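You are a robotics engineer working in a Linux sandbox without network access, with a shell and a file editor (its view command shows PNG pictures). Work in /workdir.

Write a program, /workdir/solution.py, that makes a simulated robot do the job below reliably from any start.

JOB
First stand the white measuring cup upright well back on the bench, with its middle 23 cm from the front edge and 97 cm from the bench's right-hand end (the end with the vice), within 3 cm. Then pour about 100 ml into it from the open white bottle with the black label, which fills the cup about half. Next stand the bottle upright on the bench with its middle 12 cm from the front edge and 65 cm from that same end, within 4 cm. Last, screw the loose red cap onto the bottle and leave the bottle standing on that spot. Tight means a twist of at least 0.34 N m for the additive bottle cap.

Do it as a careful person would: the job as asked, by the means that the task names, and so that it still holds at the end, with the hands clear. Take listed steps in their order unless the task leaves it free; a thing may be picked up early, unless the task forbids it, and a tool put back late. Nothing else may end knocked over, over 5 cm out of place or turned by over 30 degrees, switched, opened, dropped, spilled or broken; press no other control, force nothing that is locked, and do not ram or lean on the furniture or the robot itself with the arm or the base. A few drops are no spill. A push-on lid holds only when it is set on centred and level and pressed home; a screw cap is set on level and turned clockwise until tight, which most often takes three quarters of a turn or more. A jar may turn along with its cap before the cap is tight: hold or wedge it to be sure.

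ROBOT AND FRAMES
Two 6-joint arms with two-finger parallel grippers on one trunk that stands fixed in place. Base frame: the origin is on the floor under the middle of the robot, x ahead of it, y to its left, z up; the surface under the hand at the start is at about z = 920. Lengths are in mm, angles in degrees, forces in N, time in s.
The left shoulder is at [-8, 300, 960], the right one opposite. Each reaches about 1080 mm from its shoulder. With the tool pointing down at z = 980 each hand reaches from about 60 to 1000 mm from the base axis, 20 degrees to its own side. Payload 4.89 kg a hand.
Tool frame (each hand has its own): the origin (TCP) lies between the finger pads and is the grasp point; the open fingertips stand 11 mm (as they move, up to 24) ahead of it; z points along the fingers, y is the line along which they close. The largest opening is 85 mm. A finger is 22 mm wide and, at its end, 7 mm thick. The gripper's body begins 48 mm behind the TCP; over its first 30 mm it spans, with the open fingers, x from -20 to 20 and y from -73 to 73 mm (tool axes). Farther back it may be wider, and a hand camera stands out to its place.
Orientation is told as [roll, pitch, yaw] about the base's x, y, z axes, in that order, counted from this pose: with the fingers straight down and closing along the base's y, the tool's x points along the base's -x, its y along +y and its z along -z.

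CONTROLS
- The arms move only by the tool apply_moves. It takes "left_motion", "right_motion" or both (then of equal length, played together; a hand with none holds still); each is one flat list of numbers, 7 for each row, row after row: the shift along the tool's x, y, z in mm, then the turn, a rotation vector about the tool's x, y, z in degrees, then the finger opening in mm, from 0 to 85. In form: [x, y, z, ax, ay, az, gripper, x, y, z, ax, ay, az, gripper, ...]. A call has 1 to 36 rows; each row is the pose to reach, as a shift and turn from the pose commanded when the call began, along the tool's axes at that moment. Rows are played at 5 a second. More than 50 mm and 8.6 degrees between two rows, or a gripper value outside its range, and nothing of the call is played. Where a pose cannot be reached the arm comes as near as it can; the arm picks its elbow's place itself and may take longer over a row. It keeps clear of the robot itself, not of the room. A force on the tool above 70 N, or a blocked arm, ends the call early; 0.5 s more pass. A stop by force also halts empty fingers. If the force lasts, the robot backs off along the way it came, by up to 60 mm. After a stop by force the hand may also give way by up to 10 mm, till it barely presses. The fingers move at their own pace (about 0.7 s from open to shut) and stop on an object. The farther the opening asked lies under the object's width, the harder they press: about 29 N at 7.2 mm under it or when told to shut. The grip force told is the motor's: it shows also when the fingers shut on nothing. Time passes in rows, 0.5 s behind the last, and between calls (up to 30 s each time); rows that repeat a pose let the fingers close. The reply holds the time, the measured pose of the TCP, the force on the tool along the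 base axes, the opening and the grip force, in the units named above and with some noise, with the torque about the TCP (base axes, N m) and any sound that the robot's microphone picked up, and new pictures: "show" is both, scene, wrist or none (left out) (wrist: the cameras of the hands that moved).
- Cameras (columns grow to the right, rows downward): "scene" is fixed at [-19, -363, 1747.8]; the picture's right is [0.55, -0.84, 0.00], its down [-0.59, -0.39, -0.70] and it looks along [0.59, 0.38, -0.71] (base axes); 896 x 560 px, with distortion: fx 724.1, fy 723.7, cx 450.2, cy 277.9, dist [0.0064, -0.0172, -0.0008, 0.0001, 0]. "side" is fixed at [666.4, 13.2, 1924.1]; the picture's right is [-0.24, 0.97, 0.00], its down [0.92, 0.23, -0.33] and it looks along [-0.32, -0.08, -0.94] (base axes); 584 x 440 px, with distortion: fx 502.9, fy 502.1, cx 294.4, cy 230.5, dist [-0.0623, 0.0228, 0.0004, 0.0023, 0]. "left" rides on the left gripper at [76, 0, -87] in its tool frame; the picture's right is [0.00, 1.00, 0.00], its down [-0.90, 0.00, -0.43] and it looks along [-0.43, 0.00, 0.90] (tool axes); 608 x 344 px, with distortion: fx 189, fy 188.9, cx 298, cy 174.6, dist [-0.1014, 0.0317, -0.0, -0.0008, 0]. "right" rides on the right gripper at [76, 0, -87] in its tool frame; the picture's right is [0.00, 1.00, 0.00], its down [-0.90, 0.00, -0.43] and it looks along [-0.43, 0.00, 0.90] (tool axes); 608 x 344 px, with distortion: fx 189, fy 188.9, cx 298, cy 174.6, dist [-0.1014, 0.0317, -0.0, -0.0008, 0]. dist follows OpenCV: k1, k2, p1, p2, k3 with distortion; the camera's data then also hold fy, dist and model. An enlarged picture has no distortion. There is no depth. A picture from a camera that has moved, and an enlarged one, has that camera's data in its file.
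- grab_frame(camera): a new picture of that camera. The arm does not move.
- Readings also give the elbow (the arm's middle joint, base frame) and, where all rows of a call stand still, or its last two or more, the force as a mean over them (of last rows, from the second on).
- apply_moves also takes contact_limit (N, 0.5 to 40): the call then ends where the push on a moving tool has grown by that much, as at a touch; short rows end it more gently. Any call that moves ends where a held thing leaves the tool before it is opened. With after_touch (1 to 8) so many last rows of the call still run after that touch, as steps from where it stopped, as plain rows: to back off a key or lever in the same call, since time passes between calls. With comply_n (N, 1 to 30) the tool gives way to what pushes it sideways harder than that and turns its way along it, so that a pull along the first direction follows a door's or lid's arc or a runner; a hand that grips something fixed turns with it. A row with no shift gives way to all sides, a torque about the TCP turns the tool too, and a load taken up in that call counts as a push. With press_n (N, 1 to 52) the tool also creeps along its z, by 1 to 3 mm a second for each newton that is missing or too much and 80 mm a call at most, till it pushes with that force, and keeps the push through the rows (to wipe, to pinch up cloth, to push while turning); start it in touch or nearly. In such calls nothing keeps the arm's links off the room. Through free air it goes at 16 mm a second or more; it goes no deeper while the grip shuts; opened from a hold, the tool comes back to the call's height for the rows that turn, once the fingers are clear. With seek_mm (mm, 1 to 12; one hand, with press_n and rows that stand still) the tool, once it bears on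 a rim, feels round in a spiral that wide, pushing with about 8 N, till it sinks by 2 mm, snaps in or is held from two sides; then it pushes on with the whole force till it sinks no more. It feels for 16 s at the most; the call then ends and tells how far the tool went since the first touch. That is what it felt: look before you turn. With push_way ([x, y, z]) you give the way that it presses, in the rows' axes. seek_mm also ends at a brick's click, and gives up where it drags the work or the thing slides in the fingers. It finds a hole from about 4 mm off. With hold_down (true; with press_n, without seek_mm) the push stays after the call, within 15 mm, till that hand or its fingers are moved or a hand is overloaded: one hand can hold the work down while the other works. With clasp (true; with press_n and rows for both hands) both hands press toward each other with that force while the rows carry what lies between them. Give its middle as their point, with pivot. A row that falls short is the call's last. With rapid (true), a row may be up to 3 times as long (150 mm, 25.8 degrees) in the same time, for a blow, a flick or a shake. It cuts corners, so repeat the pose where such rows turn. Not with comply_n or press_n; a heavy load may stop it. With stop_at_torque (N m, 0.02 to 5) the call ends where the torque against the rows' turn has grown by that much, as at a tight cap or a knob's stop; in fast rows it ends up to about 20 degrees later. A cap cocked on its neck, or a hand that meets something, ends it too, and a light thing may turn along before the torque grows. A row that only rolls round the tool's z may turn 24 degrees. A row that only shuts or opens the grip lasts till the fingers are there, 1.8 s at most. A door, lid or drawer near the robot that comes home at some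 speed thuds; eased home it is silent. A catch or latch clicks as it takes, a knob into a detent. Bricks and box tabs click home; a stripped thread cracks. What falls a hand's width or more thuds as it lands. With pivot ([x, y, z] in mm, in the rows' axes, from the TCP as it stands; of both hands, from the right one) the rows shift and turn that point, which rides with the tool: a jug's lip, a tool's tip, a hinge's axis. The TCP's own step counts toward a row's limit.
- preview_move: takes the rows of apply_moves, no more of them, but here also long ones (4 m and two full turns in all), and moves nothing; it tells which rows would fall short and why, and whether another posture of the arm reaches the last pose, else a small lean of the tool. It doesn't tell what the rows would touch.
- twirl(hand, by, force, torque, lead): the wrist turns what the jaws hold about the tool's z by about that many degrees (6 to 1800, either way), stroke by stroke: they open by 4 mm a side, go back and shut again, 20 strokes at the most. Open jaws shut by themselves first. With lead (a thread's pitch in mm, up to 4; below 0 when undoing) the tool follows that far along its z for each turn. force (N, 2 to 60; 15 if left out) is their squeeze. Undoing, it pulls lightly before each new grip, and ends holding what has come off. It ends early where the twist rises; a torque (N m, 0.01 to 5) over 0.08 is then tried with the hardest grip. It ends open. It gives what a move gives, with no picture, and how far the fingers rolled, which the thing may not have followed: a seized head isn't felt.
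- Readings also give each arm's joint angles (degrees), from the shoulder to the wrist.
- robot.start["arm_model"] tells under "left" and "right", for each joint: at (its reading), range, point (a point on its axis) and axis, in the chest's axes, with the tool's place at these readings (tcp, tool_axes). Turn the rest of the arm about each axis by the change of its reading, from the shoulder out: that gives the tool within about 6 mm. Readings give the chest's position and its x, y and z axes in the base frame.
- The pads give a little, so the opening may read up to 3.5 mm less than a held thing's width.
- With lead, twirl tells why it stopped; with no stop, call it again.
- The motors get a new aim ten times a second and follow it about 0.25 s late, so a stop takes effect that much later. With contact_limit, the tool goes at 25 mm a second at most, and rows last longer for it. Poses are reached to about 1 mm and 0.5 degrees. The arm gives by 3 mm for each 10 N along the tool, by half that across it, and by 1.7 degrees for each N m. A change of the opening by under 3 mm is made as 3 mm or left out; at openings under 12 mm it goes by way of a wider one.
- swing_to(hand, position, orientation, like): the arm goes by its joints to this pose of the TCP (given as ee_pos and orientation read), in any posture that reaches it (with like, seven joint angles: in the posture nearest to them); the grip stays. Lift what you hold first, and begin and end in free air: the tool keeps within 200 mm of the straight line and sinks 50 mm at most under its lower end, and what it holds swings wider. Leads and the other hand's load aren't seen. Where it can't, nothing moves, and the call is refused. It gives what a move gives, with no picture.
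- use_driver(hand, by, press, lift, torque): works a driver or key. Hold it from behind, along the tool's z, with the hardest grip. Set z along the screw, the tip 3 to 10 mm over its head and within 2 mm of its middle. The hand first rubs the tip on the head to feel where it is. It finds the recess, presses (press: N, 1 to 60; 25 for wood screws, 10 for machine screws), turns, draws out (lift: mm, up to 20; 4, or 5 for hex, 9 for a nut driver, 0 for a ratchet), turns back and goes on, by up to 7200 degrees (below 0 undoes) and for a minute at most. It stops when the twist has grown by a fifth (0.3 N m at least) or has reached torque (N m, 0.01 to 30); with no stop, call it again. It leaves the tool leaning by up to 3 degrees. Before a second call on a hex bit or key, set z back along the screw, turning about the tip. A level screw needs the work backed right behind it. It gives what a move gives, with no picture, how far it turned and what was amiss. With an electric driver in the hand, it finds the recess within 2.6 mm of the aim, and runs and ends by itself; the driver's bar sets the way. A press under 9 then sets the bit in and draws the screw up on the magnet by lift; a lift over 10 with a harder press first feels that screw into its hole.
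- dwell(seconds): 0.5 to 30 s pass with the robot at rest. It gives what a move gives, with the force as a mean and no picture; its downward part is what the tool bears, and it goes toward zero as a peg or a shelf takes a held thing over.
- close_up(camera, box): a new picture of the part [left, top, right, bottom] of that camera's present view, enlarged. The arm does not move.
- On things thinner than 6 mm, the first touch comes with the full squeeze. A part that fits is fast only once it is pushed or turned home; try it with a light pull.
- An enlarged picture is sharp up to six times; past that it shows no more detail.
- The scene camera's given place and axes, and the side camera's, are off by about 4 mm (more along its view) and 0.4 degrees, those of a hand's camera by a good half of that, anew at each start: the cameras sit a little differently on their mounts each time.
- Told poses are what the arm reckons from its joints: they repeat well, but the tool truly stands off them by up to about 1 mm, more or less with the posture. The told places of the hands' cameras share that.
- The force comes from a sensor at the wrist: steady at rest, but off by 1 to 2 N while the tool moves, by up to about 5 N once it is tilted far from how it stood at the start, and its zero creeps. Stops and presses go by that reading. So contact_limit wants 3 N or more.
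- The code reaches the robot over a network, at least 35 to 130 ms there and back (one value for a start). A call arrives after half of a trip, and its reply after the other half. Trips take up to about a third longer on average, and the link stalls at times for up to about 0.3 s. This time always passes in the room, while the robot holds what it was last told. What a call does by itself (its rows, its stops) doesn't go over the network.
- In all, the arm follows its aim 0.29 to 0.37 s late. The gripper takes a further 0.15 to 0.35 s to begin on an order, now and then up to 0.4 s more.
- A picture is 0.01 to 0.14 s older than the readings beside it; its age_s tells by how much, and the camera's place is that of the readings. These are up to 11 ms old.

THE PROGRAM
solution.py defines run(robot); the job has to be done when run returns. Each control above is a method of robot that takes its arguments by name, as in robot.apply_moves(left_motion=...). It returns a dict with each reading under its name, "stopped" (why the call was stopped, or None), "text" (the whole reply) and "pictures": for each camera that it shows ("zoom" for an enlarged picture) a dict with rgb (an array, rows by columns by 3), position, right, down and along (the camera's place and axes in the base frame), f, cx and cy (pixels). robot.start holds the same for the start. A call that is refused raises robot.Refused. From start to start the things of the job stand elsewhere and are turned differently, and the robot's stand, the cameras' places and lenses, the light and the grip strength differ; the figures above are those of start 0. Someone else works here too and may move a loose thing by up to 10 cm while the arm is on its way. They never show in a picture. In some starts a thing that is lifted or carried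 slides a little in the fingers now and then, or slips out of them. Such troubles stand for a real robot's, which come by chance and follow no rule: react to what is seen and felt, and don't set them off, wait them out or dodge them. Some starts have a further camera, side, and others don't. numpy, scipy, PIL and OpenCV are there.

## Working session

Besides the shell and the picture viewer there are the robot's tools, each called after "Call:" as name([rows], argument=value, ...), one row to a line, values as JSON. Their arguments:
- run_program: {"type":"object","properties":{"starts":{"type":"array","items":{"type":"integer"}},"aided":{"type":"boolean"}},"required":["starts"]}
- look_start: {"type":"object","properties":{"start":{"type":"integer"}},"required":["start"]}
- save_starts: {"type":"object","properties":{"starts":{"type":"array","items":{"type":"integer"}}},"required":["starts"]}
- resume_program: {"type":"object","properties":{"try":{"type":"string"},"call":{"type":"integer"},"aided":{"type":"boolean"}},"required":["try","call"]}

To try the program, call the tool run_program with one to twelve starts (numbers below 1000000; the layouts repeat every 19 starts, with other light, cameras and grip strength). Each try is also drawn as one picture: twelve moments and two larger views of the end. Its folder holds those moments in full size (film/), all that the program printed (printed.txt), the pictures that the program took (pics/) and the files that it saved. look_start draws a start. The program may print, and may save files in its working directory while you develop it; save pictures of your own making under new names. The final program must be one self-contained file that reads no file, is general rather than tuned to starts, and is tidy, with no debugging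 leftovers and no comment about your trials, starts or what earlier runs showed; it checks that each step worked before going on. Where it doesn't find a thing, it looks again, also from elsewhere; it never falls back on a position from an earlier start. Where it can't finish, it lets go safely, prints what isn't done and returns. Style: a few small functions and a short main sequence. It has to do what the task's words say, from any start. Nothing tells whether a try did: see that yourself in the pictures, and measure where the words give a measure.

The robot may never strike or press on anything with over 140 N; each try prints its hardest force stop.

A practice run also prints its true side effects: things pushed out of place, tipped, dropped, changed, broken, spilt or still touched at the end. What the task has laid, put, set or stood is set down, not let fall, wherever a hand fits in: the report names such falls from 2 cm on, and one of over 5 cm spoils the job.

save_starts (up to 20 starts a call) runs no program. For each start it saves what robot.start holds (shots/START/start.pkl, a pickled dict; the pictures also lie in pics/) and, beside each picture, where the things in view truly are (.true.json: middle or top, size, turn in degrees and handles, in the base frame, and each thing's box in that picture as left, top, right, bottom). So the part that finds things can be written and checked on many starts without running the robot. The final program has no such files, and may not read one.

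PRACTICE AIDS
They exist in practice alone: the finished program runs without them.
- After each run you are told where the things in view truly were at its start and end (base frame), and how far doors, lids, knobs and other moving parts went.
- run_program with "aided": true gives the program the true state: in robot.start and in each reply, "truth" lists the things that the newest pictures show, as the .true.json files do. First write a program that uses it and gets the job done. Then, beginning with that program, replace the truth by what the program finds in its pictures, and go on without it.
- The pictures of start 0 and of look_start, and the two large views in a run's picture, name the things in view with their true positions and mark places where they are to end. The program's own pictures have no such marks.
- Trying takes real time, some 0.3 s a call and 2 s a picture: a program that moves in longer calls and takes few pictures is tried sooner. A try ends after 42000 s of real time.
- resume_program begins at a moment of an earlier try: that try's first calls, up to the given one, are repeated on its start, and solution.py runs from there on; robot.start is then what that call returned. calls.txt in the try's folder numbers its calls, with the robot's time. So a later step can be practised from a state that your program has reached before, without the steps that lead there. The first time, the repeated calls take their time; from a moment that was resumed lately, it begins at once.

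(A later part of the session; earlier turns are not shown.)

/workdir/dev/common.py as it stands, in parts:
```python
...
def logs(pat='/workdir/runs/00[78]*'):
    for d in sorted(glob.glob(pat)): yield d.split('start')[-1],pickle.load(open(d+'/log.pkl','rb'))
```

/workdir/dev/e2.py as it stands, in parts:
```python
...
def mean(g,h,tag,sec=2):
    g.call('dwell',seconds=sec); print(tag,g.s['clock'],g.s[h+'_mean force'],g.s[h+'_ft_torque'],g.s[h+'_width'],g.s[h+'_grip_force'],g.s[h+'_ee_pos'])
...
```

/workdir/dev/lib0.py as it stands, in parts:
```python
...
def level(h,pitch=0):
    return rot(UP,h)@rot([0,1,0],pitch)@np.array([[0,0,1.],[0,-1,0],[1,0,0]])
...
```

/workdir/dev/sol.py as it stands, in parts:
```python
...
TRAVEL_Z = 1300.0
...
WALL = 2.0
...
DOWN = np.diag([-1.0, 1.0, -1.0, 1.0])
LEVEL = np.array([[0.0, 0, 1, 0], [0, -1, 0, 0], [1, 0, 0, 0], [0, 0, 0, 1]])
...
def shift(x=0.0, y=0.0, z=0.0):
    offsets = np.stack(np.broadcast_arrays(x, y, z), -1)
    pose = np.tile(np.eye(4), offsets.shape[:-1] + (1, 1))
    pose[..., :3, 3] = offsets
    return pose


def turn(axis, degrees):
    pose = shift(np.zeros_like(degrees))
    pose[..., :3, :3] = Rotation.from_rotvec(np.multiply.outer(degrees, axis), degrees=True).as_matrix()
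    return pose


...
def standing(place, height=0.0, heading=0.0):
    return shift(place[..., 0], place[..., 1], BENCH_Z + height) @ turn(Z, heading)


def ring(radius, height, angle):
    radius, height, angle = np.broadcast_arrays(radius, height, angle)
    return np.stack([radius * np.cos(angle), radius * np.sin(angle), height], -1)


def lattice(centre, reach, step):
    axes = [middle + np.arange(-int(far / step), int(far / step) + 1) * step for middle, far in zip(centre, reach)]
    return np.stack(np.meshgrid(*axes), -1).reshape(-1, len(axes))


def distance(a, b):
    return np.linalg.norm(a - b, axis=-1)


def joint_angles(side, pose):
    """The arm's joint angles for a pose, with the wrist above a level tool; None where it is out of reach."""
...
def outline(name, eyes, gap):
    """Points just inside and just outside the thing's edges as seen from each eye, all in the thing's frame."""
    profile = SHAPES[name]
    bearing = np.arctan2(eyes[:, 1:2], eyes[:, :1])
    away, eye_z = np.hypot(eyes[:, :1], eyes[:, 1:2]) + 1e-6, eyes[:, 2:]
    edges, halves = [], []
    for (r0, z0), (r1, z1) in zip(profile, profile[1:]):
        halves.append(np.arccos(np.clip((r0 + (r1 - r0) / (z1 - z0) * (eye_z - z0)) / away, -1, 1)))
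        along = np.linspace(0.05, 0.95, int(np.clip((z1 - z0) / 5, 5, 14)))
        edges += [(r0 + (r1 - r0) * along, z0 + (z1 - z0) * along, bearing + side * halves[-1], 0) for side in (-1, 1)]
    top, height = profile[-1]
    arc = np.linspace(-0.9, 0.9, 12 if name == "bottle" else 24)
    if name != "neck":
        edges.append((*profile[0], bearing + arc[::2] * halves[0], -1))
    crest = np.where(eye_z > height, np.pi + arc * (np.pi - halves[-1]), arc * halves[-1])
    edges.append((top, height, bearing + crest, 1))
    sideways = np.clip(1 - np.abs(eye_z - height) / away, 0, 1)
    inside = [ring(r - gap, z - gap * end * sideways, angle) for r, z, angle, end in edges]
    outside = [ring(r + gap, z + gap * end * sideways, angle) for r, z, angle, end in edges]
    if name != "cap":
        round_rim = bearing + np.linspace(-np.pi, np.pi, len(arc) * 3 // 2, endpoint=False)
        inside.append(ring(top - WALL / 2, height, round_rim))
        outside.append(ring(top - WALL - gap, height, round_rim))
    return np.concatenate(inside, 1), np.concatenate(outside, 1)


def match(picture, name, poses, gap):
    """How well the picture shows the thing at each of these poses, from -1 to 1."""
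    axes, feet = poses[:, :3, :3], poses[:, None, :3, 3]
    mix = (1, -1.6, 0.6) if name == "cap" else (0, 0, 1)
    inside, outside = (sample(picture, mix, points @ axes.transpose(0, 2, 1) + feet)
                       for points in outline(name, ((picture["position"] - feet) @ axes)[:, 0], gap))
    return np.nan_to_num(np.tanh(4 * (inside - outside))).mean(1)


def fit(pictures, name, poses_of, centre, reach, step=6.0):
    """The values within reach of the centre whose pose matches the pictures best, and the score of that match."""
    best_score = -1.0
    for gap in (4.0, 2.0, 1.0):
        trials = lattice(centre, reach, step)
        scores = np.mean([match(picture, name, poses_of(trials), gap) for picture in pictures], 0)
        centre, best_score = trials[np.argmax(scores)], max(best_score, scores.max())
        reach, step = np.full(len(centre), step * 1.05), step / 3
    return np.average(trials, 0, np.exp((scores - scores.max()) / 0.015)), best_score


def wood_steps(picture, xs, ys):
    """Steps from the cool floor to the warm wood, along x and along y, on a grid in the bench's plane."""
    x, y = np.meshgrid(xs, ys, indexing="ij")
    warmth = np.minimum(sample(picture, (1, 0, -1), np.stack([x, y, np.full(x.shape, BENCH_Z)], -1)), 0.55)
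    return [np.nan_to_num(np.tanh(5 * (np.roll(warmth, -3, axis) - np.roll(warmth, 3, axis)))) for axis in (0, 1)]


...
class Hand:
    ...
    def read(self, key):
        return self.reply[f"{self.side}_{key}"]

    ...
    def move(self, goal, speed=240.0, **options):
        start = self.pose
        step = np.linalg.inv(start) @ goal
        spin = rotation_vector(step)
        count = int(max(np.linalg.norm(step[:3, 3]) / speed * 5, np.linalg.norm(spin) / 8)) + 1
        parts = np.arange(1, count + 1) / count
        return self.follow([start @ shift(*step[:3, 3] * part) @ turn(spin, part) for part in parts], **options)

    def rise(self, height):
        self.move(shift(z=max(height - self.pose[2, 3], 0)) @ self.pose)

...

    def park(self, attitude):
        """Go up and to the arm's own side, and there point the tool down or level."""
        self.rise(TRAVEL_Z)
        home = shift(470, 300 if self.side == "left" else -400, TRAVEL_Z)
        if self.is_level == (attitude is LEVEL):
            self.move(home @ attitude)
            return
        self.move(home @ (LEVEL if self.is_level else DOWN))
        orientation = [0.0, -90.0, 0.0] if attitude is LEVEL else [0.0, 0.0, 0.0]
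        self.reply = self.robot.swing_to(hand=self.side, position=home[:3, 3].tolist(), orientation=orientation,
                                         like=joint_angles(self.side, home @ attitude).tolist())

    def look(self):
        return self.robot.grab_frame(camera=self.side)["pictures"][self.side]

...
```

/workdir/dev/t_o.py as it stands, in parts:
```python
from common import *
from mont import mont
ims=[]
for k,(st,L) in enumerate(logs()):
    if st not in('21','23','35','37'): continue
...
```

```bash
cd /workdir/dev; python3 - <<'E'
s=open('sol.py').read()
a=s.index("    def park(self"); b=s.index("    def look(self)")
s=s[:a]+'''    def park(self, attitude):
        """Go up and to the arm's own side, and there point the tool down or level."""
        self.rise(TRAVEL_Z)
        home = shift(470, 300 if self.side == "left" else -300, TRAVEL_Z)
        if self.is_level != (attitude is LEVEL):
            self.move(home @ (LEVEL if self.is_level else DOWN))
            self.reply = self.robot.swing_to(hand=self.side, position=home[:3, 3].tolist(),
                                             orientation=[180, 90, 0] if attitude is LEVEL else [0, 0, 0],
                                             like=joint_angles(self.side, home @ attitude).tolist())
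        self.move(home @ attitude if attitude is LEVEL else shift(y=home[1, 3] * 0.6) @ home @ attitude)

'''+s[b:]
open('sol.py','w').write(s)
E
cat > t_fit.py <<'E'
from common import load,logs
exec(open('sol.py').read())
import time,collections
np.set_printoptions(precision=1,suppress=True,linewidth=160)
res=collections.defaultdict(list)
def pose(s,h):
    r,p,y=s[h+'_orientation']; return shift(*s[h+'_ee_pos'])@turn(Z,y)@turn(Y,p)@turn(X,r)@DOWN
for st,L in logs():
    W=L[-1]['W']; corner=W.get('corner',np.array([380,-770]))
    S=[e for e in L if e['tag'] in('A','B')]; Ws=S[-1]['W']
    def rec(key,pics,name,c,reach,tr):
        t=time.time(); f,s=fit(pics,name,standing,c,reach); t=time.time()-t
        def away(at):
            at=at.copy(); at[distance(at,tr[:2])<40]=(-3000,0); return standing(at)
        f2,s2=fit(pics,name,away,c,reach)
        res[key].append((np.linalg.norm(f-tr[:2]),s,s2,t,int(st)))
    for n in('cup','bottle','cap'): rec(('survey',n),[e['pic'] for e in S],n,corner+(240,700),(222,480),Ws[n])
    for h in('left','right'):
      for n in('cup','bottle','cap'): rec(('survey'+h,n),[e['pic'] for e in S if e['cam']==h],n,corner+(240,700),(222,480),Ws[n])
    for e in L:
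        t=e['tag']; n={'cup':'cup','bot':'bottle','hol':'bottle','cap':'cap','wat':'cup'}.get(t[:3])
        if n and not any(k in t for k in('held','carry','holding')):
            tr=e['W'][n]; rec((t,n),[e['pic']],n,tr[:2]+(2,-3),(132,132),tr)
        elif n:
            P=pose(e['s'],e['cam']); hh={'cup':40,'bottle':100,'cap':9}[n]
            if 'carry' not in t:
                first=np.linalg.inv(P)@standing(e['W'][n],0,0.)
            holds=lambda v: shift(v[...,0],0,v[...,1])@turn(Y,v[...,2])@first
            t0=time.time(); v,s=fit([e['pic']],n,lambda at:P@holds(at),(0,0,0),(30,9,9) if n=='bottle' else (9,27,9),3); t0=time.time()-t0
            Q=P@holds(v); err=(Q@(0,0,hh,1))[:3]-e['W'][n]
            tt=[x for x in e['truth'] if x['name']=={'cup':'measuring cup','bottle':'additive bottle','cap':'additive bottle cap'}[n]]
            if np.abs(err).max()>4 or abs(v[2])>2.5 or (tt and tt[0]['tilt']>1.5): print(st,t,v,'%.2f'%s,err,tt and tt[0]['tilt'])
            res[('held',n)].append((np.linalg.norm(err),s,0,t0,int(st)))
for k,v in res.items():
    v=np.array(v); print(k,len(v),'err med %.1f max %.1f | score min %.2f med %.2f | other max %.2f | min margin %.2f | t %.2f'%(np.median(v[:,0]),v[:,0].max(),v[:,1].min(),np.median(v[:,1]),v[:,2].max(),(v[:,1]-v[:,2]).min(),v[:,3].mean()),v[v[:,0]>8,4])
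E
python3 t_fit.py
```

```text
20 cupcarry [-4.9  6.7  2.7] 0.60 [ 3.5 -0.3 -7.2] 0
20 botheld [ 0.7 -0.2 -5.5] 0.53 [-0.2  0.   0.7] 0
20 botcarry [-0.2 -0.5 -3.8] 0.53 [-0.1 -0.1 -0.2] 0
20 botcarry [ 0.9  0.3 -4.8] 0.53 [ 0.1 -0.3  0.2] 0
20 botcarry [ 3.6  5.3 -6.4] 0.55 [ 5.4 -0.2  3.3] 0
20 botcarry [ 3.5  5.4 -6.4] 0.54 [5.5 0.5 3.1] 0
20 holding [-0.8  1.6 -3.3] 0.61 [ 0.5 -0.5 -0.8] 0
20 capheld [ 4.5 -8.3  6. ] 0.99 [-6.   0.   8.4] 0
20 capcarry [ 2.7 -8.2  9.2] 0.99 [-5.1 -0.   9. ] 0
20 capcarry [ 7.  -8.  -0.5] 0.99 [-7.4  0.1  8. ] 0
20 capcarry [ 4.5 -8.3  6.9] 0.99 [-5.9  0.4  8.4] 0
22 cupheld [-1.1  6.7  0.6] 0.68 [ 0.9 -0.  -6.7] 0
22 cupcarry [-1.2  6.5  0.6] 0.68 [ 1.1  0.1 -7.1] 1
22 cupcarry [-0.6  5.2 -0.2] 0.67 [ 0.6  0.2 -5.7] 0
22 cupcarry [-0.3  4.5  0.6] 0.66 [ 0.4  0.1 -4.5] 0
22 cupcarry [-0.6  4.3  0.3] 0.66 [ 0.9 -0.1 -4.4] 0
22 cupcarry [10.4 29.7  0.4] 0.70 [-0.4  0.2 -4.5] 1
22 cupcarry [10.2 29.7 -0.1] 0.68 [ 0.8 -0.3 -5.9] 0
22 holding [ 1.3  8.4 -2.4] 0.64 [ 5.5 -5.5  1.3] 0
22 capheld [ 9.  -5.2 -5.9] 0.99 [-7.5 -0.   5.3] 0
22 capcarry [ 9.1 -5.3 -5.9] 0.99 [-7.6  0.2  5.5] 0
22 capcarry [ 7.8 -5.4 -5.9] 0.99 [-5.6  0.5  5. ] 0
22 capcarry [  8.7  -2.8 -12. ] 0.99 [-5.7  0.4  2.5] 1
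27 cupcarry [0.6 4.5 0.6] 0.62 [-0.6  0.7 -4.9] 0
27 botheld [-1.6 -8.  -3.2] 0.53 [-8.   0.  -1.7] 0
27 botcarry [ 0.4 -7.6 -5.5] 0.54 [-7.9 -0.1  0. ] 0
27 botcarry [ 0.5 -5.  -3.5] 0.52 [-5.   0.   0.4] 0
27 botcarry [ 0.2 -8.  -6. ] 0.53 [-8.5 -0.1  0.3] 0
27 botcarry [ 1.7 -8.7 -8.2] 0.52 [-8.   0.1  1.8] 0
27 holding [ 1.7 -2.4 -7.6] 0.57 [-3.1  3.1  1.8] 0
27 capheld [ 6.7 -8.5 -1.6] 0.99 [-6.4  0.   8.5] 0
27 capcarry [ 2.4 -9.4 11.2] 0.99 [-5.3  0.1  9.8] 1
27 capcarry [ 3.5 -8.5  4.2] 0.99 [-5.1 -0.1  8.9] 1
27 capcarry [  3.2 -11.2  12.3] 0.99 [-6.6 -0.3 11.1] 1
30 cupheld [-3.4  8.5  0.7] 0.64 [ 3.2  0.  -8.5] 0
30 cupcarry [-3.7  8.6  0.7] 0.65 [ 3.7  0.3 -8.8] 1
30 cupcarry [-3.6  8.6  0.7] 0.65 [ 3.7 -0.1 -8.8] 1
30 cupcarry [-2.8  4.9 -0.3] 0.74 [ 2.5 -0.  -5.2] 0
30 cupcarry [-2.4  4.5  0. ] 0.73 [ 2.5 -0.  -4.7] 0
30 botheld [ 1.  -4.  -4.9] 0.50 [-4. -0.  1.] 0
30 botcarry [ 1.2 -3.8 -5.3] 0.49 [-4.2  0.1  0.7] 0
30 botcarry [ 1.1 -3.8 -5.3] 0.48 [-4.2  0.5  0.9] 0
30 botcarry [-0.  -4.  -4.1] 0.50 [-4.2  0.1 -0.3] 0
30 holding [-0.6  8.6 -0.8] 0.61 [ 5.9 -6.  -0.6] 0
30 capheld [ 6.6 -8.2  9. ] 0.98 [-9.   0.   8.5] 0
30 capcarry [ 6.7 -8.3  8.9] 0.99 [-8.9  1.   8.2] 1
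30 capcarry [ 6.8 -8.1  9. ] 0.98 [-8.7  0.1  8.7] 1
30 capcarry [ 6.7 -8.2  9. ] 0.96 [-8.8 -0.3  9.2] 0
21 botheld [ 2.3  0.9 -3.5] 0.45 [ 1.  -0.   2.3] 0
21 botcarry [ 0.3 -4.1 -4.1] 0.46 [-4.3 -0.1 -0.1] 1
21 botcarry [ 2.   1.  -3.5] 0.44 [ 0.8 -0.1  1.9] 0
21 botcarry [-22.8   1.7  -3.7] 0.57 [1.3 0.4 3. ] 1
21 botcarry [-22.8  -4.5  -4.3] 0.55 [-4.8  0.5  2.1] 1
21 holding [ 1.2  4.7 -2.9] 0.55 [ 2.8 -2.8  1.2] 0
21 capheld [ 5.1 -8.4 12.2] 0.99 [-8.3 -0.   8.7] 0
21 capcarry [ 7.4 -8.3  9.9] 0.99 [-9.4  0.7  8.7] 1
21 capcarry [ 5.2 -8.5 12.2] 0.99 [-8.2  0.4  9.1] 0
21 capcarry [ 2.7 -5.2 12.1] 0.98 [-5.7  0.6  5.9] 0
23 botheld [ 3.2  9.2 -3.1] 0.45 [ 9.2 -0.   3.2] 0
23 botcarry [ 3.1  9.3 -3.5] 0.43 [ 9.9 -0.2  3.2] 0
23 botcarry [ 2.   7.3 -1.6] 0.45 [ 6.7 -0.3  1.7] 1
23 botcarry [-5.2 -3.2 -8.1] 0.49 [-1.8  0.2  2.9] 3
23 botcarry [-12.6  10.8   4.9] 0.53 [13.5  0.6  3.3] 5
23 holding [ 3.7 -1.4 -5.6] 0.57 [-2.1  2.1  3.8] 0
23 capheld [ 5.7 -5.1  9.3] 0.99 [-8.2  0.   5.3] 0
23 capcarry [ 5.5 -2.3  3.1] 0.99 [-6.  -0.3  1.9] 0
23 capcarry [ 5.3 -6.1 12.4] 0.99 [-8.9 -0.   6.7] 0
23 capcarry [ 5.8 -5.2  9.3] 0.98 [-8.5 -0.7  6. ] 0
24 cupcarry [-1.8  5.4 -0.2] 0.68 [ 1.4 -0.5 -5.4] 1
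24 botheld [ 0.5 -8.4 -5.7] 0.50 [-8.4 -0.   0.4] 0
24 botcarry [ 0.4 -8.4 -5.9] 0.53 [-8.3 -0.4  0.3] 0
24 botcarry [ 0.1 -8.4 -5.6] 0.53 [-8.6  0.7  0.2] 0
24 botcarry [ 2.7 -3.2 -5.9] 0.49 [-3.6 -0.2  2.5] 0
24 botcarry [ 1.1 -3.4 -5.6] 0.50 [-3.5 -0.1  1.1] 1
24 holding [ 3.1  4.1 -5.9] 0.59 [ 1.8 -1.8  3.2] 0
24 capheld [ 3.5 -7.7  6.3] 0.99 [-5.2 -0.   7.8] 0
24 capcarry [ 6.7 -5.9 -5.9] 0.99 [-4.9  0.3  6. ] 1
24 capcarry [ 6.8 -5.8 -7. ] 0.99 [-4.9  0.7  5.8] 1
24 capcarry [ 2.8 -6.3  6.4] 0.98 [-3.8 -0.   7.1] 0
26 cupcarry [-0.7  4.3  0.5] 0.68 [ 1.3  0.5 -4.2] 0
26 holding [ 3.2  1.8 -5.6] 0.60 [ 0.2 -0.2  3.1] 0
26 capheld [ 2.9 -3.  -4. ] 0.95 [-1.9  0.   3. ] 0
26 capcarry [ 2.8 -3.  -4. ] 0.96 [-1.8  0.1  3.4] 0
26 capcarry [10.  -9.1 -4. ] 0.88 [-8.5 -0.1  9.1] 0
26 capcarry [ 8.5 -8.  -5.8] 0.90 [-6.2  0.3  7.6] 0
29 botheld [-3.7  8.7  7.3] 0.38 [ 8.7  0.  -3.6] 0
29 botcarry [8.7 8.9 0.1] 0.38 [9.  0.1 8.2] 1
29 botcarry [-0.8  9.4 -0.2] 0.36 [ 9.5 -0.4 -0.8] 0
29 botcarry [ 2.2  9.5 -0.6] 0.35 [ 9.8 -0.5  2.2] 0
29 botcarry [ 0.2  8.6 -0.6] 0.37 [ 8.8 -0.2 -0.2] 0
29 holding [  2.9  -2.4 -11.7] 0.52 [-3.8  3.9  3.1] 0
29 capheld [ 11.6 -12.7  -2.9] 0.97 [-10.8   0.1  12.7] 0
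29 capcarry [ 6.3 -6.3 -8.1] 0.98 [-4.3  0.1  6.7] 0
29 capcarry [ 5.4 -5.9 -6.2] 0.99 [-3.3 -0.5  6. ] 0
29 capcarry [ 5.2 -5.5 -6.2] 0.98 [-3.   0.1  5.9] 0
32 cupcarry [-2.   5.4  1.6] 0.52 [ 1.5 -2.  -5.7] 0
32 cupcarry [-4.8 11.6  3. ] 0.51 [  2.7  -3.7 -11.9] 0
32 botheld [-1.2 -2.4 -5.4] 0.55 [-2.3  0.  -1.3] 0
32 botcarry [-1.7 -5.9 -6.8] 0.54 [-6.  -0.2 -1.5] 0
32 botcarry [-2.2 -6.5 -6.5] 0.54 [-6.5 -0.2 -1.8] 0
32 botcarry [-0.2 -1.8 -7.2] 0.58 [-1.8 -0.   0.1] 0
32 botcarry [-0.9 -1.7 -6.2] 0.55 [-1.6 -0.4 -0.6] 0
32 holding [ 0.5  0.9 -2.9] 0.55 [ 0.1 -0.1  0.4] 0
32 capheld [ 3.9 -5.4 -3.9] 0.99 [-2.9  0.   5.4] 0
32 capcarry [ 3.2 -6.   0.1] 0.99 [-3.3  0.2  6.4] 0
32 capcarry [ 5.3 -5.6 -9. ] 0.99 [-2.3  0.4  5.2] 0
32 capcarry [ 4.  -5.4 -4.7] 0.99 [-2.8 -0.3  5.1] 0
33 cupheld [-2.1  7.7  0.6] 0.68 [ 1.9 -0.  -7.7] 0
33 botheld [ 3.6  2.5 -6.4] 0.55 [ 2.5 -0.   3.6] 0
33 botcarry [ 2.9  2.5 -5.4] 0.55 [2.8 0.6 2.8] 0
33 capheld [ 2.5 -8.1 12.4] 0.99 [-5.7  0.   8.5] 0
33 capcarry [ 3.9 -5.3  3.2] 0.99 [-4.6  0.9  5. ] 0
33 capcarry [ 2.8 -5.3  4.3] 0.99 [-3.6  0.2  5.5] 0
33 capcarry [ 2.3 -8.1 12.4] 0.99 [-5.   0.2  8.3] 0
34 botheld [-0.6 -2.1 -2.7] 0.49 [-2.1 -0.  -0.7] 0
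34 botcarry [-5.8  3.5 -3.6] 0.47 [ 3.7 -0.3 -5.9] 0
34 botcarry [-5.8  3.3 -3.3] 0.48 [ 3.7  0.3 -6.4] 0
34 botcarry [-5.9  3.  -3.3] 0.45 [ 3.9  0.4 -6.8] 0
34 capheld [ 6.6 -8.2  6.1] 0.99 [-8.2 -0.   8.3] 0
34 capcarry [ 2.1 -5.1 10.8] 0.99 [-5.1  0.2  6.1] 0
34 capcarry [ 6.8 -8.2  6.2] 0.98 [-8.   0.5  7.7] 0
34 capcarry [  6.7 -11.2  12.3] 0.98 [-9.4 -0.1 11. ] 0
35 botcarry [0.6 1.  2.5] 0.54 [ 0.9 -0.3  0.6] 0
35 botcarry [-2.3 -4.8  1.8] 0.51 [-5.1  0.2 -2.2] 0
35 botcarry [-3.7 -2.7  0.4] 0.56 [-2.3  0.7  2.3] 2
35 holding [-0.4 -0.2 -5.5] 0.58 [-1.2  1.2 -0.4] 0
35 capheld [ 6.2 -6.3  0.1] 0.98 [-6.2  0.   6.4] 0
35 capcarry [ 7.8 -7.  -1.1] 0.98 [-7.5 -0.   7.3] 0
35 capcarry [ 8.2 -6.6 -1.8] 0.98 [-7.3  0.2  6.3] 0
35 capcarry [ 2.8 -7.2 12. ] 0.92 [-5.6  0.1  7.3] 0
36 cupheld [-2.7  6.6  0.7] 0.60 [ 2.4 -0.  -6.6] 0
36 cupcarry [-1.7  4.6  1. ] 0.59 [ 1.1  0.3 -4.8] 0
36 cupcarry [-2.7  6.6  0.8] 0.60 [ 2.7  0.3 -6.8] 0
36 botheld [ 9.2 -3.3 -8. ] 0.42 [-3.3 -0.   9.2] 0
36 botcarry [ 7.8 -3.5 -6.5] 0.43 [-3.5 -0.2  7.4] 0
36 botcarry [ 2.2 -6.4 -5.7] 0.45 [-6.5 -0.2  2. ] 0
36 botcarry [ 2.6 -6.5 -6.5] 0.47 [-6.9  0.1  2.9] 0
36 botcarry [ 9.1 -2.3 -8.5] 0.43 [-2.7  0.2  9.5] 0
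36 holding [-0.9  5.7 -2.9] 0.56 [ 3.5 -3.5 -0.8] 0
36 capheld [  6.5 -11.3  12.2] 0.99 [-9.6  0.  11.7] 0
36 capcarry [ 8.6 -8.3  1. ] 0.99 [-9.1  1.1  7.9] 1
36 capcarry [ 6.6 -8.2  4.2] 0.99 [-7.7  0.   8.5] 0
36 capcarry [  6.7 -11.3  12.2] 0.98 [-9.5  0.5 11.3] 0
37 cupheld [-1.9  6.6  0.6] 0.65 [ 1.7 -0.  -6.6] 0
37 cupcarry [-1.6  5.9  0.6] 0.65 [ 1.2  0.7 -6.1] 0
37 cupcarry [-1.9  6.5 -0.2] 0.65 [ 1.9  0.9 -6.5] 0
37 cupcarry [-1.6  5.6  0.4] 0.69 [ 1.3  0.9 -5.7] 0
37 cupcarry [-1.4  5.9  0.5] 0.67 [ 1.4  0.4 -6.6] 0
37 botcarry [-23.8   7.1  -2.6] 0.63 [4.3 0.4 1.4] 0
37 botcarry [-25.2   7.9  -3.6] 0.55 [ 4.7 -0.1  0.2] 0
37 botcarry [-25.2   7.9  -3.5] 0.58 [5.1 0.3 0.1] 0
37 botcarry [-24.5   7.7  -2.6] 0.56 [ 4.8 -0.3  0.3] 0
37 holding [ 0.5  1.6 -6.1] 0.62 [ 0.  -0.   0.6] 0
37 capheld [  8.6  -2.1 -12.1] 0.96 [-5.4 -0.   2.3] 0
37 capcarry [  7.1  -0.2 -12.3] 0.97 [-3.4 -0.7  0.2] 0
37 capcarry [  6.2   0.1 -12.3] 0.96 [-3.  -0.5  0.6] 0
37 capcarry [ 5.4 -2.6 -3. ] 0.94 [-4.8 -0.4  2.6] 0
38 cupcarry [-2.3  4.9  1.2] 0.66 [ 2.5 -0.9 -5.4] 0
38 botheld [-0.3 -3.2 -5.2] 0.52 [-3.1 -0.  -0.3] 0
38 botcarry [ 0.8  1.8 -2.9] 0.53 [1.3 0.8 0.4] 0
38 botcarry [ 0.4 -3.1 -5.8] 0.49 [-3.6  0.5  0.7] 1
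38 botcarry [ 0.6  5.4 -0.7] 0.55 [4.9 0.4 0.9] 0
38 holding [ 1.2  1.8 -2.8] 0.60 [ 0.7 -0.7  1.1] 0
38 capheld [ 8.9 -2.3 -4.8] 0.99 [-7.6  0.   2.3] 0
38 capcarry [ 2.4 -2.7 12.1] 0.99 [-4.8 -0.   3. ] 1
38 capcarry [ 8.7  0.7 -5.7] 0.99 [-6.6  0.1  2.5] 0
38 capcarry [ 8.8  0.5 -4.7] 0.98 [-7.6  0.4  2.6] 0
('survey', 'cup') 16 err med 3.3 max 7.8 | score min 0.39 med 0.49 | other max 0.34 | min margin 0.06 | t 0.85 []
('survey', 'bottle') 16 err med 3.3 max 6.9 | score min 0.35 med 0.53 | other max 0.31 | min margin 0.13 | t 0.67 []
('survey', 'cap') 16 err med 588.5 max 598.0 | score min 0.55 med 0.77 | other max 0.85 | min margin 0.00 | t 0.35 [20. 22. 27. 21. 23. 26. 33. 36. 37.]
('surveyleft', 'cup') 16 err med 2.9 max 6.1 | score min 0.40 med 0.54 | other max 0.35 | min margin 0.09 | t 0.42 []
('surveyleft', 'bottle') 16 err med 4.2 max 694.3 | score min 0.33 med 0.49 | other max 0.40 | min margin 0.00 | t 0.34 [27. 35.]
('surveyleft', 'cap') 16 err med 5.6 max 639.8 | score min 0.63 med 0.77 | other max 0.82 | min margin 0.00 | t 0.17 [22. 21. 29. 33. 36. 38.]
('surveyright', 'cup') 16 err med 3.8 max 396.4 | score min 0.35 med 0.53 | other max 0.38 | min margin 0.00 | t 0.40 [22. 23. 37.]
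('surveyright', 'bottle') 16 err med 3.4 max 14.2 | score min 0.47 med 0.61 | other max 0.34 | min margin 0.18 | t 0.34 [36.]
('surveyright', 'cap') 16 err med 598.9 max 654.7 | score min 0.64 med 0.90 | other max 0.93 | min margin 0.00 | t 0.17 [20. 27. 30. 21. 23. 24. 26. 32. 33. 34. 36. 37.]
('cup1170', 'cup') 16 err med 2.1 max 4.2 | score min 0.57 med 0.72 | other max 0.43 | min margin 0.22 | t 0.03 []
('cup1110', 'cup') 16 err med 2.2 max 3.8 | score min 0.66 med 0.75 | other max 0.45 | min margin 0.27 | t 0.03 []
('cup1050', 'cup') 20 err med 1.7 max 27.1 | score min 0.63 med 0.76 | other max 0.41 | min margin 0.23 | t 0.03 [35.]
('cupzoom', 'cup') 16 err med 1.4 max 3.0 | score min 0.65 med 0.85 | other max 0.25 | min margin 0.47 | t 0.03 []
('cupat', 'cup') 16 err med 1.9 max 3.3 | score min 0.53 med 0.66 | other max 0.38 | min margin 0.22 | t 0.03 []
('held', 'cup') 84 err med 3.4 max 12.7 | score min 0.51 med 0.66 | other max 0.00 | min margin 0.51 | t 0.02 [20. 30. 30. 30. 32.]
('cupafter', 'cup') 16 err med 2.3 max 3.8 | score min 0.62 med 0.71 | other max 0.40 | min margin 0.36 | t 0.03 []
('watch', 'cup') 16 err med 2.0 max 3.7 | score min 0.67 med 0.92 | other max 0.18 | min margin 0.51 | t 0.03 []
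('bot100_1230', 'bottle') 16 err med 3.1 max 6.3 | score min 0.51 med 0.68 | other max 0.42 | min margin 0.15 | t 0.03 []
('bot100_1120', 'bottle') 16 err med 3.4 max 6.4 | score min 0.74 med 0.81 | other max 0.41 | min margin 0.38 | t 0.03 []
('bot100_1020', 'bottle') 16 err med 2.7 max 5.2 | score min 0.66 med 0.71 | other max 0.42 | min margin 0.25 | t 0.03 []
('bot60_1020', 'bottle') 16 err med 2.9 max 4.9 | score min 0.63 med 0.71 | other max 0.39 | min margin 0.28 | t 0.03 []
('botat', 'bottle') 16 err med 3.1 max 8.4 | score min 0.37 med 0.47 | other max 0.36 | min margin 0.08 | t 0.03 [32.]
('held', 'bottle') 96 err med 4.2 max 13.9 | score min 0.35 med 0.53 | other max 0.00 | min margin 0.35 | t 0.02 [27. 27. 27. 30. 23. 23. 23. 24. 24. 24. 29. 29. 29. 29. 29. 36. 36. 36.]
('botafter', 'bottle') 16 err med 3.0 max 3.7 | score min 0.65 med 0.70 | other max 0.45 | min margin 0.25 | t 0.03 []
('hold100_1230', 'bottle') 16 err med 2.0 max 7.4 | score min 0.54 med 0.63 | other max 0.35 | min margin 0.25 | t 0.03 []
('hold100_1035', 'bottle') 16 err med 2.0 max 5.8 | score min 0.60 med 0.67 | other max 0.57 | min margin 0.14 | t 0.03 []
('hold60_1035', 'bottle') 16 err med 2.1 max 6.6 | score min 0.61 med 0.68 | other max 0.61 | min margin 0.20 | t 0.03 []
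('cap1170', 'cap') 16 err med 3.4 max 5.6 | score min 0.66 med 0.86 | other max 0.18 | min margin 0.56 | t 0.02 []
('cap1080', 'cap') 16 err med 3.2 max 4.7 | score min 0.73 med 0.89 | other max 0.21 | min margin 0.54 | t 0.02 []
('cap1000', 'cap') 16 err med 3.0 max 4.5 | score min 0.91 med 0.96 | other max 0.22 | min margin 0.71 | t 0.02 []
('capzoom', 'cap') 16 err med 2.6 max 4.1 | score min 0.81 med 0.97 | other max 0.18 | min margin 0.68 | t 0.02 []
('held', 'cap') 64 err med 9.5 max 16.7 | score min 0.88 med 0.99 | other max 0.00 | min margin 0.88 | t 0.01 [20. 20. 20. 20. 22. 22. 27. 27. 27. 27. 30. 30. 30. 30. 21. 21. 21. 21. 23. 23. 23. 24. 24. 26. 26. 29. 33. 33. 34. 34. 34. 35. 35. 35. 35. 36. 36. 36. 36.]
```

```bash
cd /workdir/dev; python3 - <<'E'
s=open('sol.py').read()
a=s.index("def fit("); b=s.index("def wood_steps")
s=s[:a]+'''def fit(pictures, name, poses_of, centre, reach, step=6.0):
    """The values within reach of the centre whose pose matches the pictures best, and the score of that match."""
    def scores(trials, gap):
        return np.mean([match(picture, name, poses_of(trials), gap) for picture in pictures], 0)

    trials = lattice(centre, reach, step)
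    best, spread = trials[np.argmax(scores(trials, 0.7 * step))], np.eye(len(centre)) * step ** 2
    noise = np.random.default_rng(0).standard_normal((100 * len(centre), len(centre)))
    for gap in (2.0, 1.5, 1.0, 0.7, 0.5, 0.5):
        trials = best + noise @ np.linalg.cholesky(spread).T
        elite = trials[np.argsort(scores(trials, gap))[-len(trials) // 10:]]
        best, spread = elite.mean(0), 3 * np.cov(elite.T) + 0.02 * np.eye(len(centre))
    return best, scores(best[None], 2.0)[0]


'''+s[b:]
s=s.replace("inside.append(ring(top - WALL / 2, height, round_rim))","inside.append(ring(top - WALL + min(gap, WALL / 2), height, round_rim))")
open('sol.py','w').write(s)
t=open('t_fit.py').read()
t=t.replace("            if np.abs(err).max()>4 or","            if 'carry' not in t: v0=v; HB[n,t].append(v)\n            elif tt and tt[0]['tilt']<1.5 and abs(v[0]-v0[0])<15 and abs(v[1]-v0[1])<15: HB[n,'rel'].append(v-v0)\n            else: print(st,t,v-v0,'%.2f'%s,tt and tt[0]['tilt'])\n            if 0 and np.abs(err).max()>4 and")
t=t.replace("res=collections","HB=collections.defaultdict(list);res=collections")
t=t.replace("if 0 and np.abs(err).max()>4 and abs(v[2])>2.5 or","if 0 and")
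t=t.replace("        res[key].append(","        if key[0]=='survey' and distance(f,tr[:2])>20: print('false',name,f-corner,s)\n        res[key].append(",1)
t+="\nfor k,v in HB.items(): v=np.array(v); print(k,len(v),'mean',v.mean(0),'std',v.std(0),'max',np.abs(v).max(0))\n"
t=t.replace(",v[v[:,0]>8,4])",",(v[:,0]>8).sum())").replace("'err med %.1f max %.1f | score min %.2f med %.2f | other max %.2f | min margin %.2f | t %.2f'","'e %.1f %.1f | s %.2f %.2f | o %.2f | m %.2f | t %.2f'")
open('t_fit.py','w').write(t)
E
python3 t_fit.py
```

```text
false cap [448.2 984.4] 0.5992273
false cap [438.5 980.5] 0.648041
22 cupcarry [11.1 22.4 -0.7] 0.66 1
22 cupcarry [11.4 21.4 -0.4] 0.63 0
false cap [441.3 985.9] 0.5200259
false cap [442.5 987.9] 0.51530665
21 cupcarry [ 7.6 23.   0.6] 0.50 0
21 botcarry [-24.7  -1.4   2.1] 0.48 1
21 botcarry [-24.6  -0.5   4.6] 0.49 1
false cap [435.8 977.1] 0.5744247
23 botcarry [-11.1  -3.6   0.9] 0.26 3
23 botcarry [-15.1   3.    6.6] 0.29 5
false cap [441.  977.6] 0.5395246
26 capcarry [  3.3  15.6 -38.2] 0.53 0
false cap [439.9 981.5] 0.44392493
35 botcarry [-6.7 -7.9 -1.7] 0.53 2
false cap [439.3 978.2] 0.48341376
false cap [440.9 983.8] 0.3546069
37 botcarry [-25.3   2.6  -0.4] 0.56 0
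37 botcarry [-25.6  -0.   -2.1] 0.47 0
37 botcarry [-25.3   2.4  -0.1] 0.51 0
37 botcarry [-25.1   1.9  -0.9] 0.49 0
('survey', 'cup') 16 e 3.3 7.1 | s 0.27 0.42 | o 0.26 | m 0.04 | t 0.90 0
('survey', 'bottle') 16 e 2.8 5.8 | s 0.29 0.51 | o 0.25 | m 0.13 | t 0.71 0
('survey', 'cap') 16 e 588.4 599.8 | s 0.35 0.54 | o 0.65 | m 0.00 | t 0.37 9
('surveyleft', 'cup') 16 e 2.8 6.1 | s 0.30 0.47 | o 0.28 | m 0.08 | t 0.43 0
('surveyleft', 'bottle') 16 e 3.8 697.9 | s 0.23 0.48 | o 0.31 | m 0.00 | t 0.36 2
('surveyleft', 'cap') 16 e 6.7 639.8 | s 0.45 0.56 | o 0.57 | m 0.00 | t 0.18 7
('surveyright', 'cup') 16 e 3.7 396.0 | s 0.28 0.49 | o 0.32 | m 0.00 | t 0.41 1
('surveyright', 'bottle') 16 e 3.3 9.4 | s 0.31 0.60 | o 0.30 | m 0.12 | t 0.35 1
('surveyright', 'cap') 16 e 599.4 654.1 | s 0.48 0.71 | o 0.76 | m -0.00 | t 0.18 12
('cup1170', 'cup') 16 e 2.2 4.4 | s 0.62 0.73 | o 0.36 | m 0.26 | t 0.05 0
('cup1110', 'cup') 16 e 2.1 3.7 | s 0.66 0.78 | o 0.38 | m 0.28 | t 0.05 0
('cup1050', 'cup') 20 e 1.7 26.9 | s 0.63 0.79 | o 0.38 | m 0.24 | t 0.05 1
('cupzoom', 'cup') 16 e 1.4 3.1 | s 0.69 0.86 | o 0.22 | m 0.54 | t 0.05 0
('cupat', 'cup') 16 e 1.9 2.9 | s 0.49 0.66 | o 0.28 | m 0.22 | t 0.05 0
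('held', 'cup') 84 e 3.7 12.1 | s 0.34 0.62 | o 0.00 | m 0.34 | t 0.04 12
('cupafter', 'cup') 16 e 2.3 3.8 | s 0.63 0.73 | o 0.34 | m 0.39 | t 0.05 0
('watch', 'cup') 16 e 1.9 3.5 | s 0.69 0.91 | o 0.16 | m 0.54 | t 0.05 0
('bot100_1230', 'bottle') 16 e 2.9 7.1 | s 0.53 0.66 | o 0.38 | m 0.24 | t 0.04 0
('bot100_1120', 'bottle') 16 e 3.2 7.1 | s 0.74 0.81 | o 0.37 | m 0.44 | t 0.04 0
('bot100_1020', 'bottle') 16 e 2.9 10.5 | s 0.61 0.68 | o 0.35 | m 0.27 | t 0.04 3
('bot60_1020', 'bottle') 16 e 3.0 8.5 | s 0.56 0.68 | o 0.33 | m 0.29 | t 0.04 1
('botat', 'bottle') 16 e 3.1 7.0 | s 0.32 0.41 | o 0.28 | m 0.16 | t 0.04 0
('held', 'bottle') 96 e 4.2 18.7 | s 0.26 0.42 | o 0.00 | m 0.26 | t 0.04 14
('botafter', 'bottle') 16 e 3.5 9.0 | s 0.55 0.65 | o 0.27 | m 0.37 | t 0.04 2
('hold100_1230', 'bottle') 16 e 2.2 7.6 | s 0.53 0.61 | o 0.30 | m 0.29 | t 0.04 0
('hold100_1035', 'bottle') 16 e 1.8 7.9 | s 0.50 0.65 | o 0.39 | m 0.12 | t 0.04 0
('hold60_1035', 'bottle') 16 e 2.0 6.4 | s 0.59 0.65 | o 0.38 | m 0.21 | t 0.04 0
('cap1170', 'cap') 16 e 3.4 5.8 | s 0.48 0.73 | o 0.12 | m 0.42 | t 0.02 0
('cap1080', 'cap') 16 e 3.2 4.7 | s 0.63 0.83 | o 0.15 | m 0.53 | t 0.02 0
('cap1000', 'cap') 16 e 2.9 4.5 | s 0.86 0.95 | o 0.17 | m 0.72 | t 0.02 0
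('capzoom', 'cap') 16 e 2.5 4.1 | s 0.80 0.97 | o 0.12 | m 0.69 | t 0.02 0
('held', 'cap') 64 e 6.0 19.6 | s 0.48 0.95 | o 0.00 | m 0.48 | t 0.02 19
('cup', 'cupheld') 16 mean [-0.9  3.1  0.9] std [2.3 3.2 1. ] max [ 5.5 10.9  2.4]
('cup', 'rel') 65 mean [-0.3  0.6  0.2] std [1.6 2.6 0.9] max [ 8.2 10.3  4.8]
('bottle', 'botheld') 16 mean [ 1.   2.  -2.8] std [1.5 5.2 2.3] max [ 3.9 10.6  7.7]
('bottle', 'rel') 55 mean [ 0.5 -0.1 -0.5] std [1.6 4.  3. ] max [ 7.2 11.2  9.7]
('bottle', 'holding') 16 mean [ 0.6  2.6 -2.1] std [1.4 2.9 2.3] max [3.6 6.7 6.4]
('cap', 'capheld') 16 mean [ 7.7 -4.1 -9.5] std [ 5.3  4.8 21.4] max [13.7 15.  29.1]
('cap', 'rel') 47 mean [ 0.1  1.3 -3.1] std [ 5.1  3.8 18.9] max [10.3 13.1 53.4]
```

```bash
cd /workdir/dev; python3 - <<'E'
s=open('sol.py').read()
s=s.replace('''        return np.mean([match(picture, name, poses_of(trials), gap) for picture in pictures], 0)
''','''        strain = 0.03 * (((trials - centre) / reach) ** 2).sum(1)
        return np.mean([match(picture, name, poses_of(trials), gap) for picture in pictures], 0) - strain
''')
s=s.replace("np.eye(len(centre)) * step ** 2","np.diag(np.minimum(reach, step) ** 2.0)")
s=s.replace("for gap in (2.0, 1.5, 1.0, 0.7, 0.5, 0.5):","for gap in (2.0, 1.5, 1.2, 1.0, 0.8, 0.6, 0.6):")
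open('sol.py','w').write(s)
t=open('t_fit.py').read()
t=t.replace("f,s=fit(pics,name,standing,c,reach)","f,s=fit(pics,name,lambda at:standing(at,at[:,2]),(*c,0),(*reach,3)); f=f[:2]")
t=t.replace("@turn(Y,v[...,2])@first","@shift(y=v[...,3])@turn(Y,v[...,2])@first").replace("(0,0,0),(30,9,9) if n=='bottle' else (9,27,9),3)","(0,0,0,0),(30,12,9,4) if n=='bottle' else (12,27,9,4),3)")
t=t.replace("corner+(240,700),(222,480)","corner+(220,700),(186,480)")
t=t.replace("    for h in('left','right'):\n      for n","    for h in():\n      for n")
t=t.replace("for k,v in res.items():\n","for k,v in res.items():\n  if k[0] in('survey','held','cupat','watch','bot100_1020','bot60_1020','botat','hold60_1035','capzoom','cup1050'):\n")
open('t_fit.py','w').write(t)
E
python3 t_fit.py
```

```text
22 cupcarry [11.  23.4 -0.6 -0.1] 0.67 1
22 cupcarry [11.1 23.8 -0.1 -0. ] 0.64 0
21 cupcarry [ 8.7 25.  -0.4  0.1] 0.61 0
21 botcarry [-25.3   0.9  -0.9  -0.8] 0.40 1
21 botcarry [-25.2   0.1  -0.6  -0.6] 0.43 1
23 botcarry [-8.  -2.1  1.8  0.1] 0.50 3
23 botcarry [-17.   -4.4   2.7   0.4] 0.44 5
false cap [253.8 278.4] 0.3076184086281922
35 botcarry [-5.4 -3.  -0.2  0. ] 0.53 2
false cap [253.2 282.6] 0.3075731284078728
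37 botcarry [-25.1   2.9  -0.5   0. ] 0.52 0
37 botcarry [-25.4   0.5  -2.2  -0.1] 0.46 0
37 botcarry [-25.1   3.4   0.3  -0.1] 0.48 0
37 botcarry [-24.9   1.8  -1.4  -0.1] 0.48 0
('survey', 'cup') 16 e 3.1 6.7 | s 0.28 0.41 | o 0.26 | m 0.05 | t 0.66 0
('survey', 'bottle') 16 e 2.9 6.4 | s 0.28 0.53 | o 0.24 | m 0.14 | t 0.54 0
('survey', 'cap') 16 e 3.0 222.8 | s 0.31 0.58 | o 0.35 | m -0.00 | t 0.28 2
('cup1050', 'cup') 20 e 1.6 27.2 | s 0.77 0.82 | o 0.40 | m 0.36 | t 0.05 1
('cupat', 'cup') 16 e 1.5 3.1 | s 0.59 0.69 | o 0.28 | m 0.41 | t 0.05 0
('held', 'cup') 84 e 4.1 8.2 | s 0.49 0.62 | o 0.00 | m 0.49 | t 0.07 2
('watch', 'cup') 16 e 1.4 3.1 | s 0.81 0.92 | o 0.14 | m 0.68 | t 0.05 0
('bot100_1020', 'bottle') 16 e 2.7 4.1 | s 0.64 0.68 | o 0.35 | m 0.32 | t 0.04 0
('bot60_1020', 'bottle') 16 e 2.6 4.4 | s 0.66 0.69 | o 0.33 | m 0.35 | t 0.04 0
('botat', 'bottle') 16 e 2.8 5.6 | s 0.31 0.43 | o 0.28 | m 0.10 | t 0.04 0
('held', 'bottle') 96 e 2.9 7.4 | s 0.30 0.46 | o 0.00 | m 0.30 | t 0.07 0
('hold60_1035', 'bottle') 16 e 1.8 7.3 | s 0.60 0.65 | o 0.38 | m 0.31 | t 0.04 0
('capzoom', 'cap') 16 e 3.5 4.7 | s 0.80 0.94 | o 0.11 | m 0.69 | t 0.02 0
('held', 'cap') 64 e 3.5 5.8 | s 0.85 0.95 | o 0.00 | m 0.85 | t 0.04 0
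('cup', 'cupheld') 16 mean [-1.   3.5  1.  -0.2] std [1.4 2.  0.3 1.3] max [4.3 7.  1.4 2.5]
('cup', 'rel') 65 mean [0.1 0.  0.1 0.1] std [0.4 0.9 0.3 0.2] max [0.9 2.7 0.8 0.4]
('bottle', 'botheld') 16 mean [ 0.9  0.1 -1.3  0.3] std [1.1 2.2 0.9 1.6] max [2.6 4.8 2.8 3.3]
('bottle', 'rel') 55 mean [ 0.1 -0.1 -0.1 -0. ] std [0.4 0.9 0.6 0.2] max [1.2 3.1 2.1 0.6]
('bottle', 'holding') 16 mean [ 0.3  1.3 -1.4 -0. ] std [1.4 2.4 1.  1. ] max [3.6 7.2 3.3 1.7]
('cap', 'capheld') 16 mean [ 1.8 -0.9 -0.6  0. ] std [1.5 1.9 0.7 1.9] max [4.3 3.8 1.6 3.4]
('cap', 'rel') 48 mean [ 0.2 -0.  -0.3  0.1] std [0.7 0.7 2.1 0.3] max [ 4.5  3.1 12.5  0.9]
```

```bash
cd /workdir/dev; python3 - <<'E'
s=open('sol.py').read()
s=s.replace('''    return np.nan_to_num(np.tanh(4 * (inside - outside))).mean(1)
''','''    edges = np.nan_to_num(np.tanh(4 * (inside - outside)))
    return edges.mean(1) - (0.6 * edges.std(1) if name == "cap" else 0)
''')
open('sol.py','w').write(s)
t=open('t_fit.py').read()
t=t.replace("            if 'carry' not in t: v0","            if n=='cap' and 'carry' in t and (abs(v-v0)[2]>2 or abs(v-v0)[:2].max()>1): print(st,v-v0,s,tt[0]['tilt'],np.array(tt[0]['centre'])-P[:3,3]); IM.append(e['pic']['rgb'][:,:,::-1].copy())\n            if 'carry' not in t: v0").replace("HB=coll","IM=[];HB=coll")
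t+="\nfrom mont import mont\nmont(IM[:8],'../pics/m.png',400,226,4)"
open('t_fit.py','w').write(t)
E
python3 t_fit.py | grep -v "cup\|bot"
```

```text
27 [-0.7 -0.9  3.3  0.4] 0.9441320827375355 1 [ -0.1  -0.1 -15.7]
27 [ 2.5 -0.2 -6.4  1. ] 0.8892741617566521 1 [ -0.3   0.1 -14.8]
30 [-0.1 -0.5  2.1  0. ] 0.8975600367451354 1 [ -1.1   0.4 -15.2]
30 [ 3.8 -0.8 -8.7  0.1] 0.7919829926609009 0 [ -0.9   0.8 -15.7]
21 [ 2.3 -0.  -6.9  0.1] 0.7970572625689033 0 [  0.   -0.5 -15.5]
23 [ 2.7  0.2 -6.9  0.5] 0.8774337501841095 0 [  0.2   0.  -15.5]
26 [  4.5  -0.5 -11.7   0. ] 0.7966342393823928 0 [ -1.1  -0.4 -14.9]
33 [ 1.8 -0.8 -3.3  0.2] 0.8945030380187416 0 [ -0.6   0.1 -14.4]
34 [  4.   -0.3 -10.   -0.1] 0.8203631221755471 0 [ -0.3   0.4 -14.6]
36 [ 3.3 -0.2 -8.5 -0.5] 0.8809967362289458 0 [ -0.4  -0.2 -14.9]
36 [  5.5  -0.2 -14.7  -0.1] 0.7722587747150784 0 [ -0.8  -0.6 -14.3]
37 [ 0.6  0.5 -3.3  0. ] 0.749303342151217 0 [ -0.5   0.3 -15.7]
37 [ 0.6  0.1 -3.2 -0.2] 0.7069915499774497 0 [ -0.4   0.2 -15.3]
38 [ 3.3  2.7 -7.8  0.1] 0.919064581682926 0 [ -0.5  -0.2 -18.4]
38 [ 1.4  2.9 -3.   0.1] 0.9015841063415194 0 [  0.1  -0.5 -18.3]
('survey', 'cap') 16 e 2.4 5.6 | s 0.19 0.47 | o 0.18 | m 0.02 | t 0.27 0
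('capzoom', 'cap') 16 e 3.8 5.0 | s 0.73 0.92 | o -0.00 | m 0.73 | t 0.02 0
('held', 'cap') 64 e 3.8 6.8 | s 0.71 0.91 | o 0.00 | m 0.71 | t 0.04 0
('cap', 'capheld') 16 mean [ 2.4 -1.  -2.1  0. ] std [2.2 1.8 3.9 1.9] max [ 8.8  3.7 16.7  3.4]
('cap', 'rel') 48 mean [ 0.8 -0.1 -1.7  0.1] std [1.4 0.7 3.9 0.3] max [ 5.5  2.9 14.7  1. ]
```

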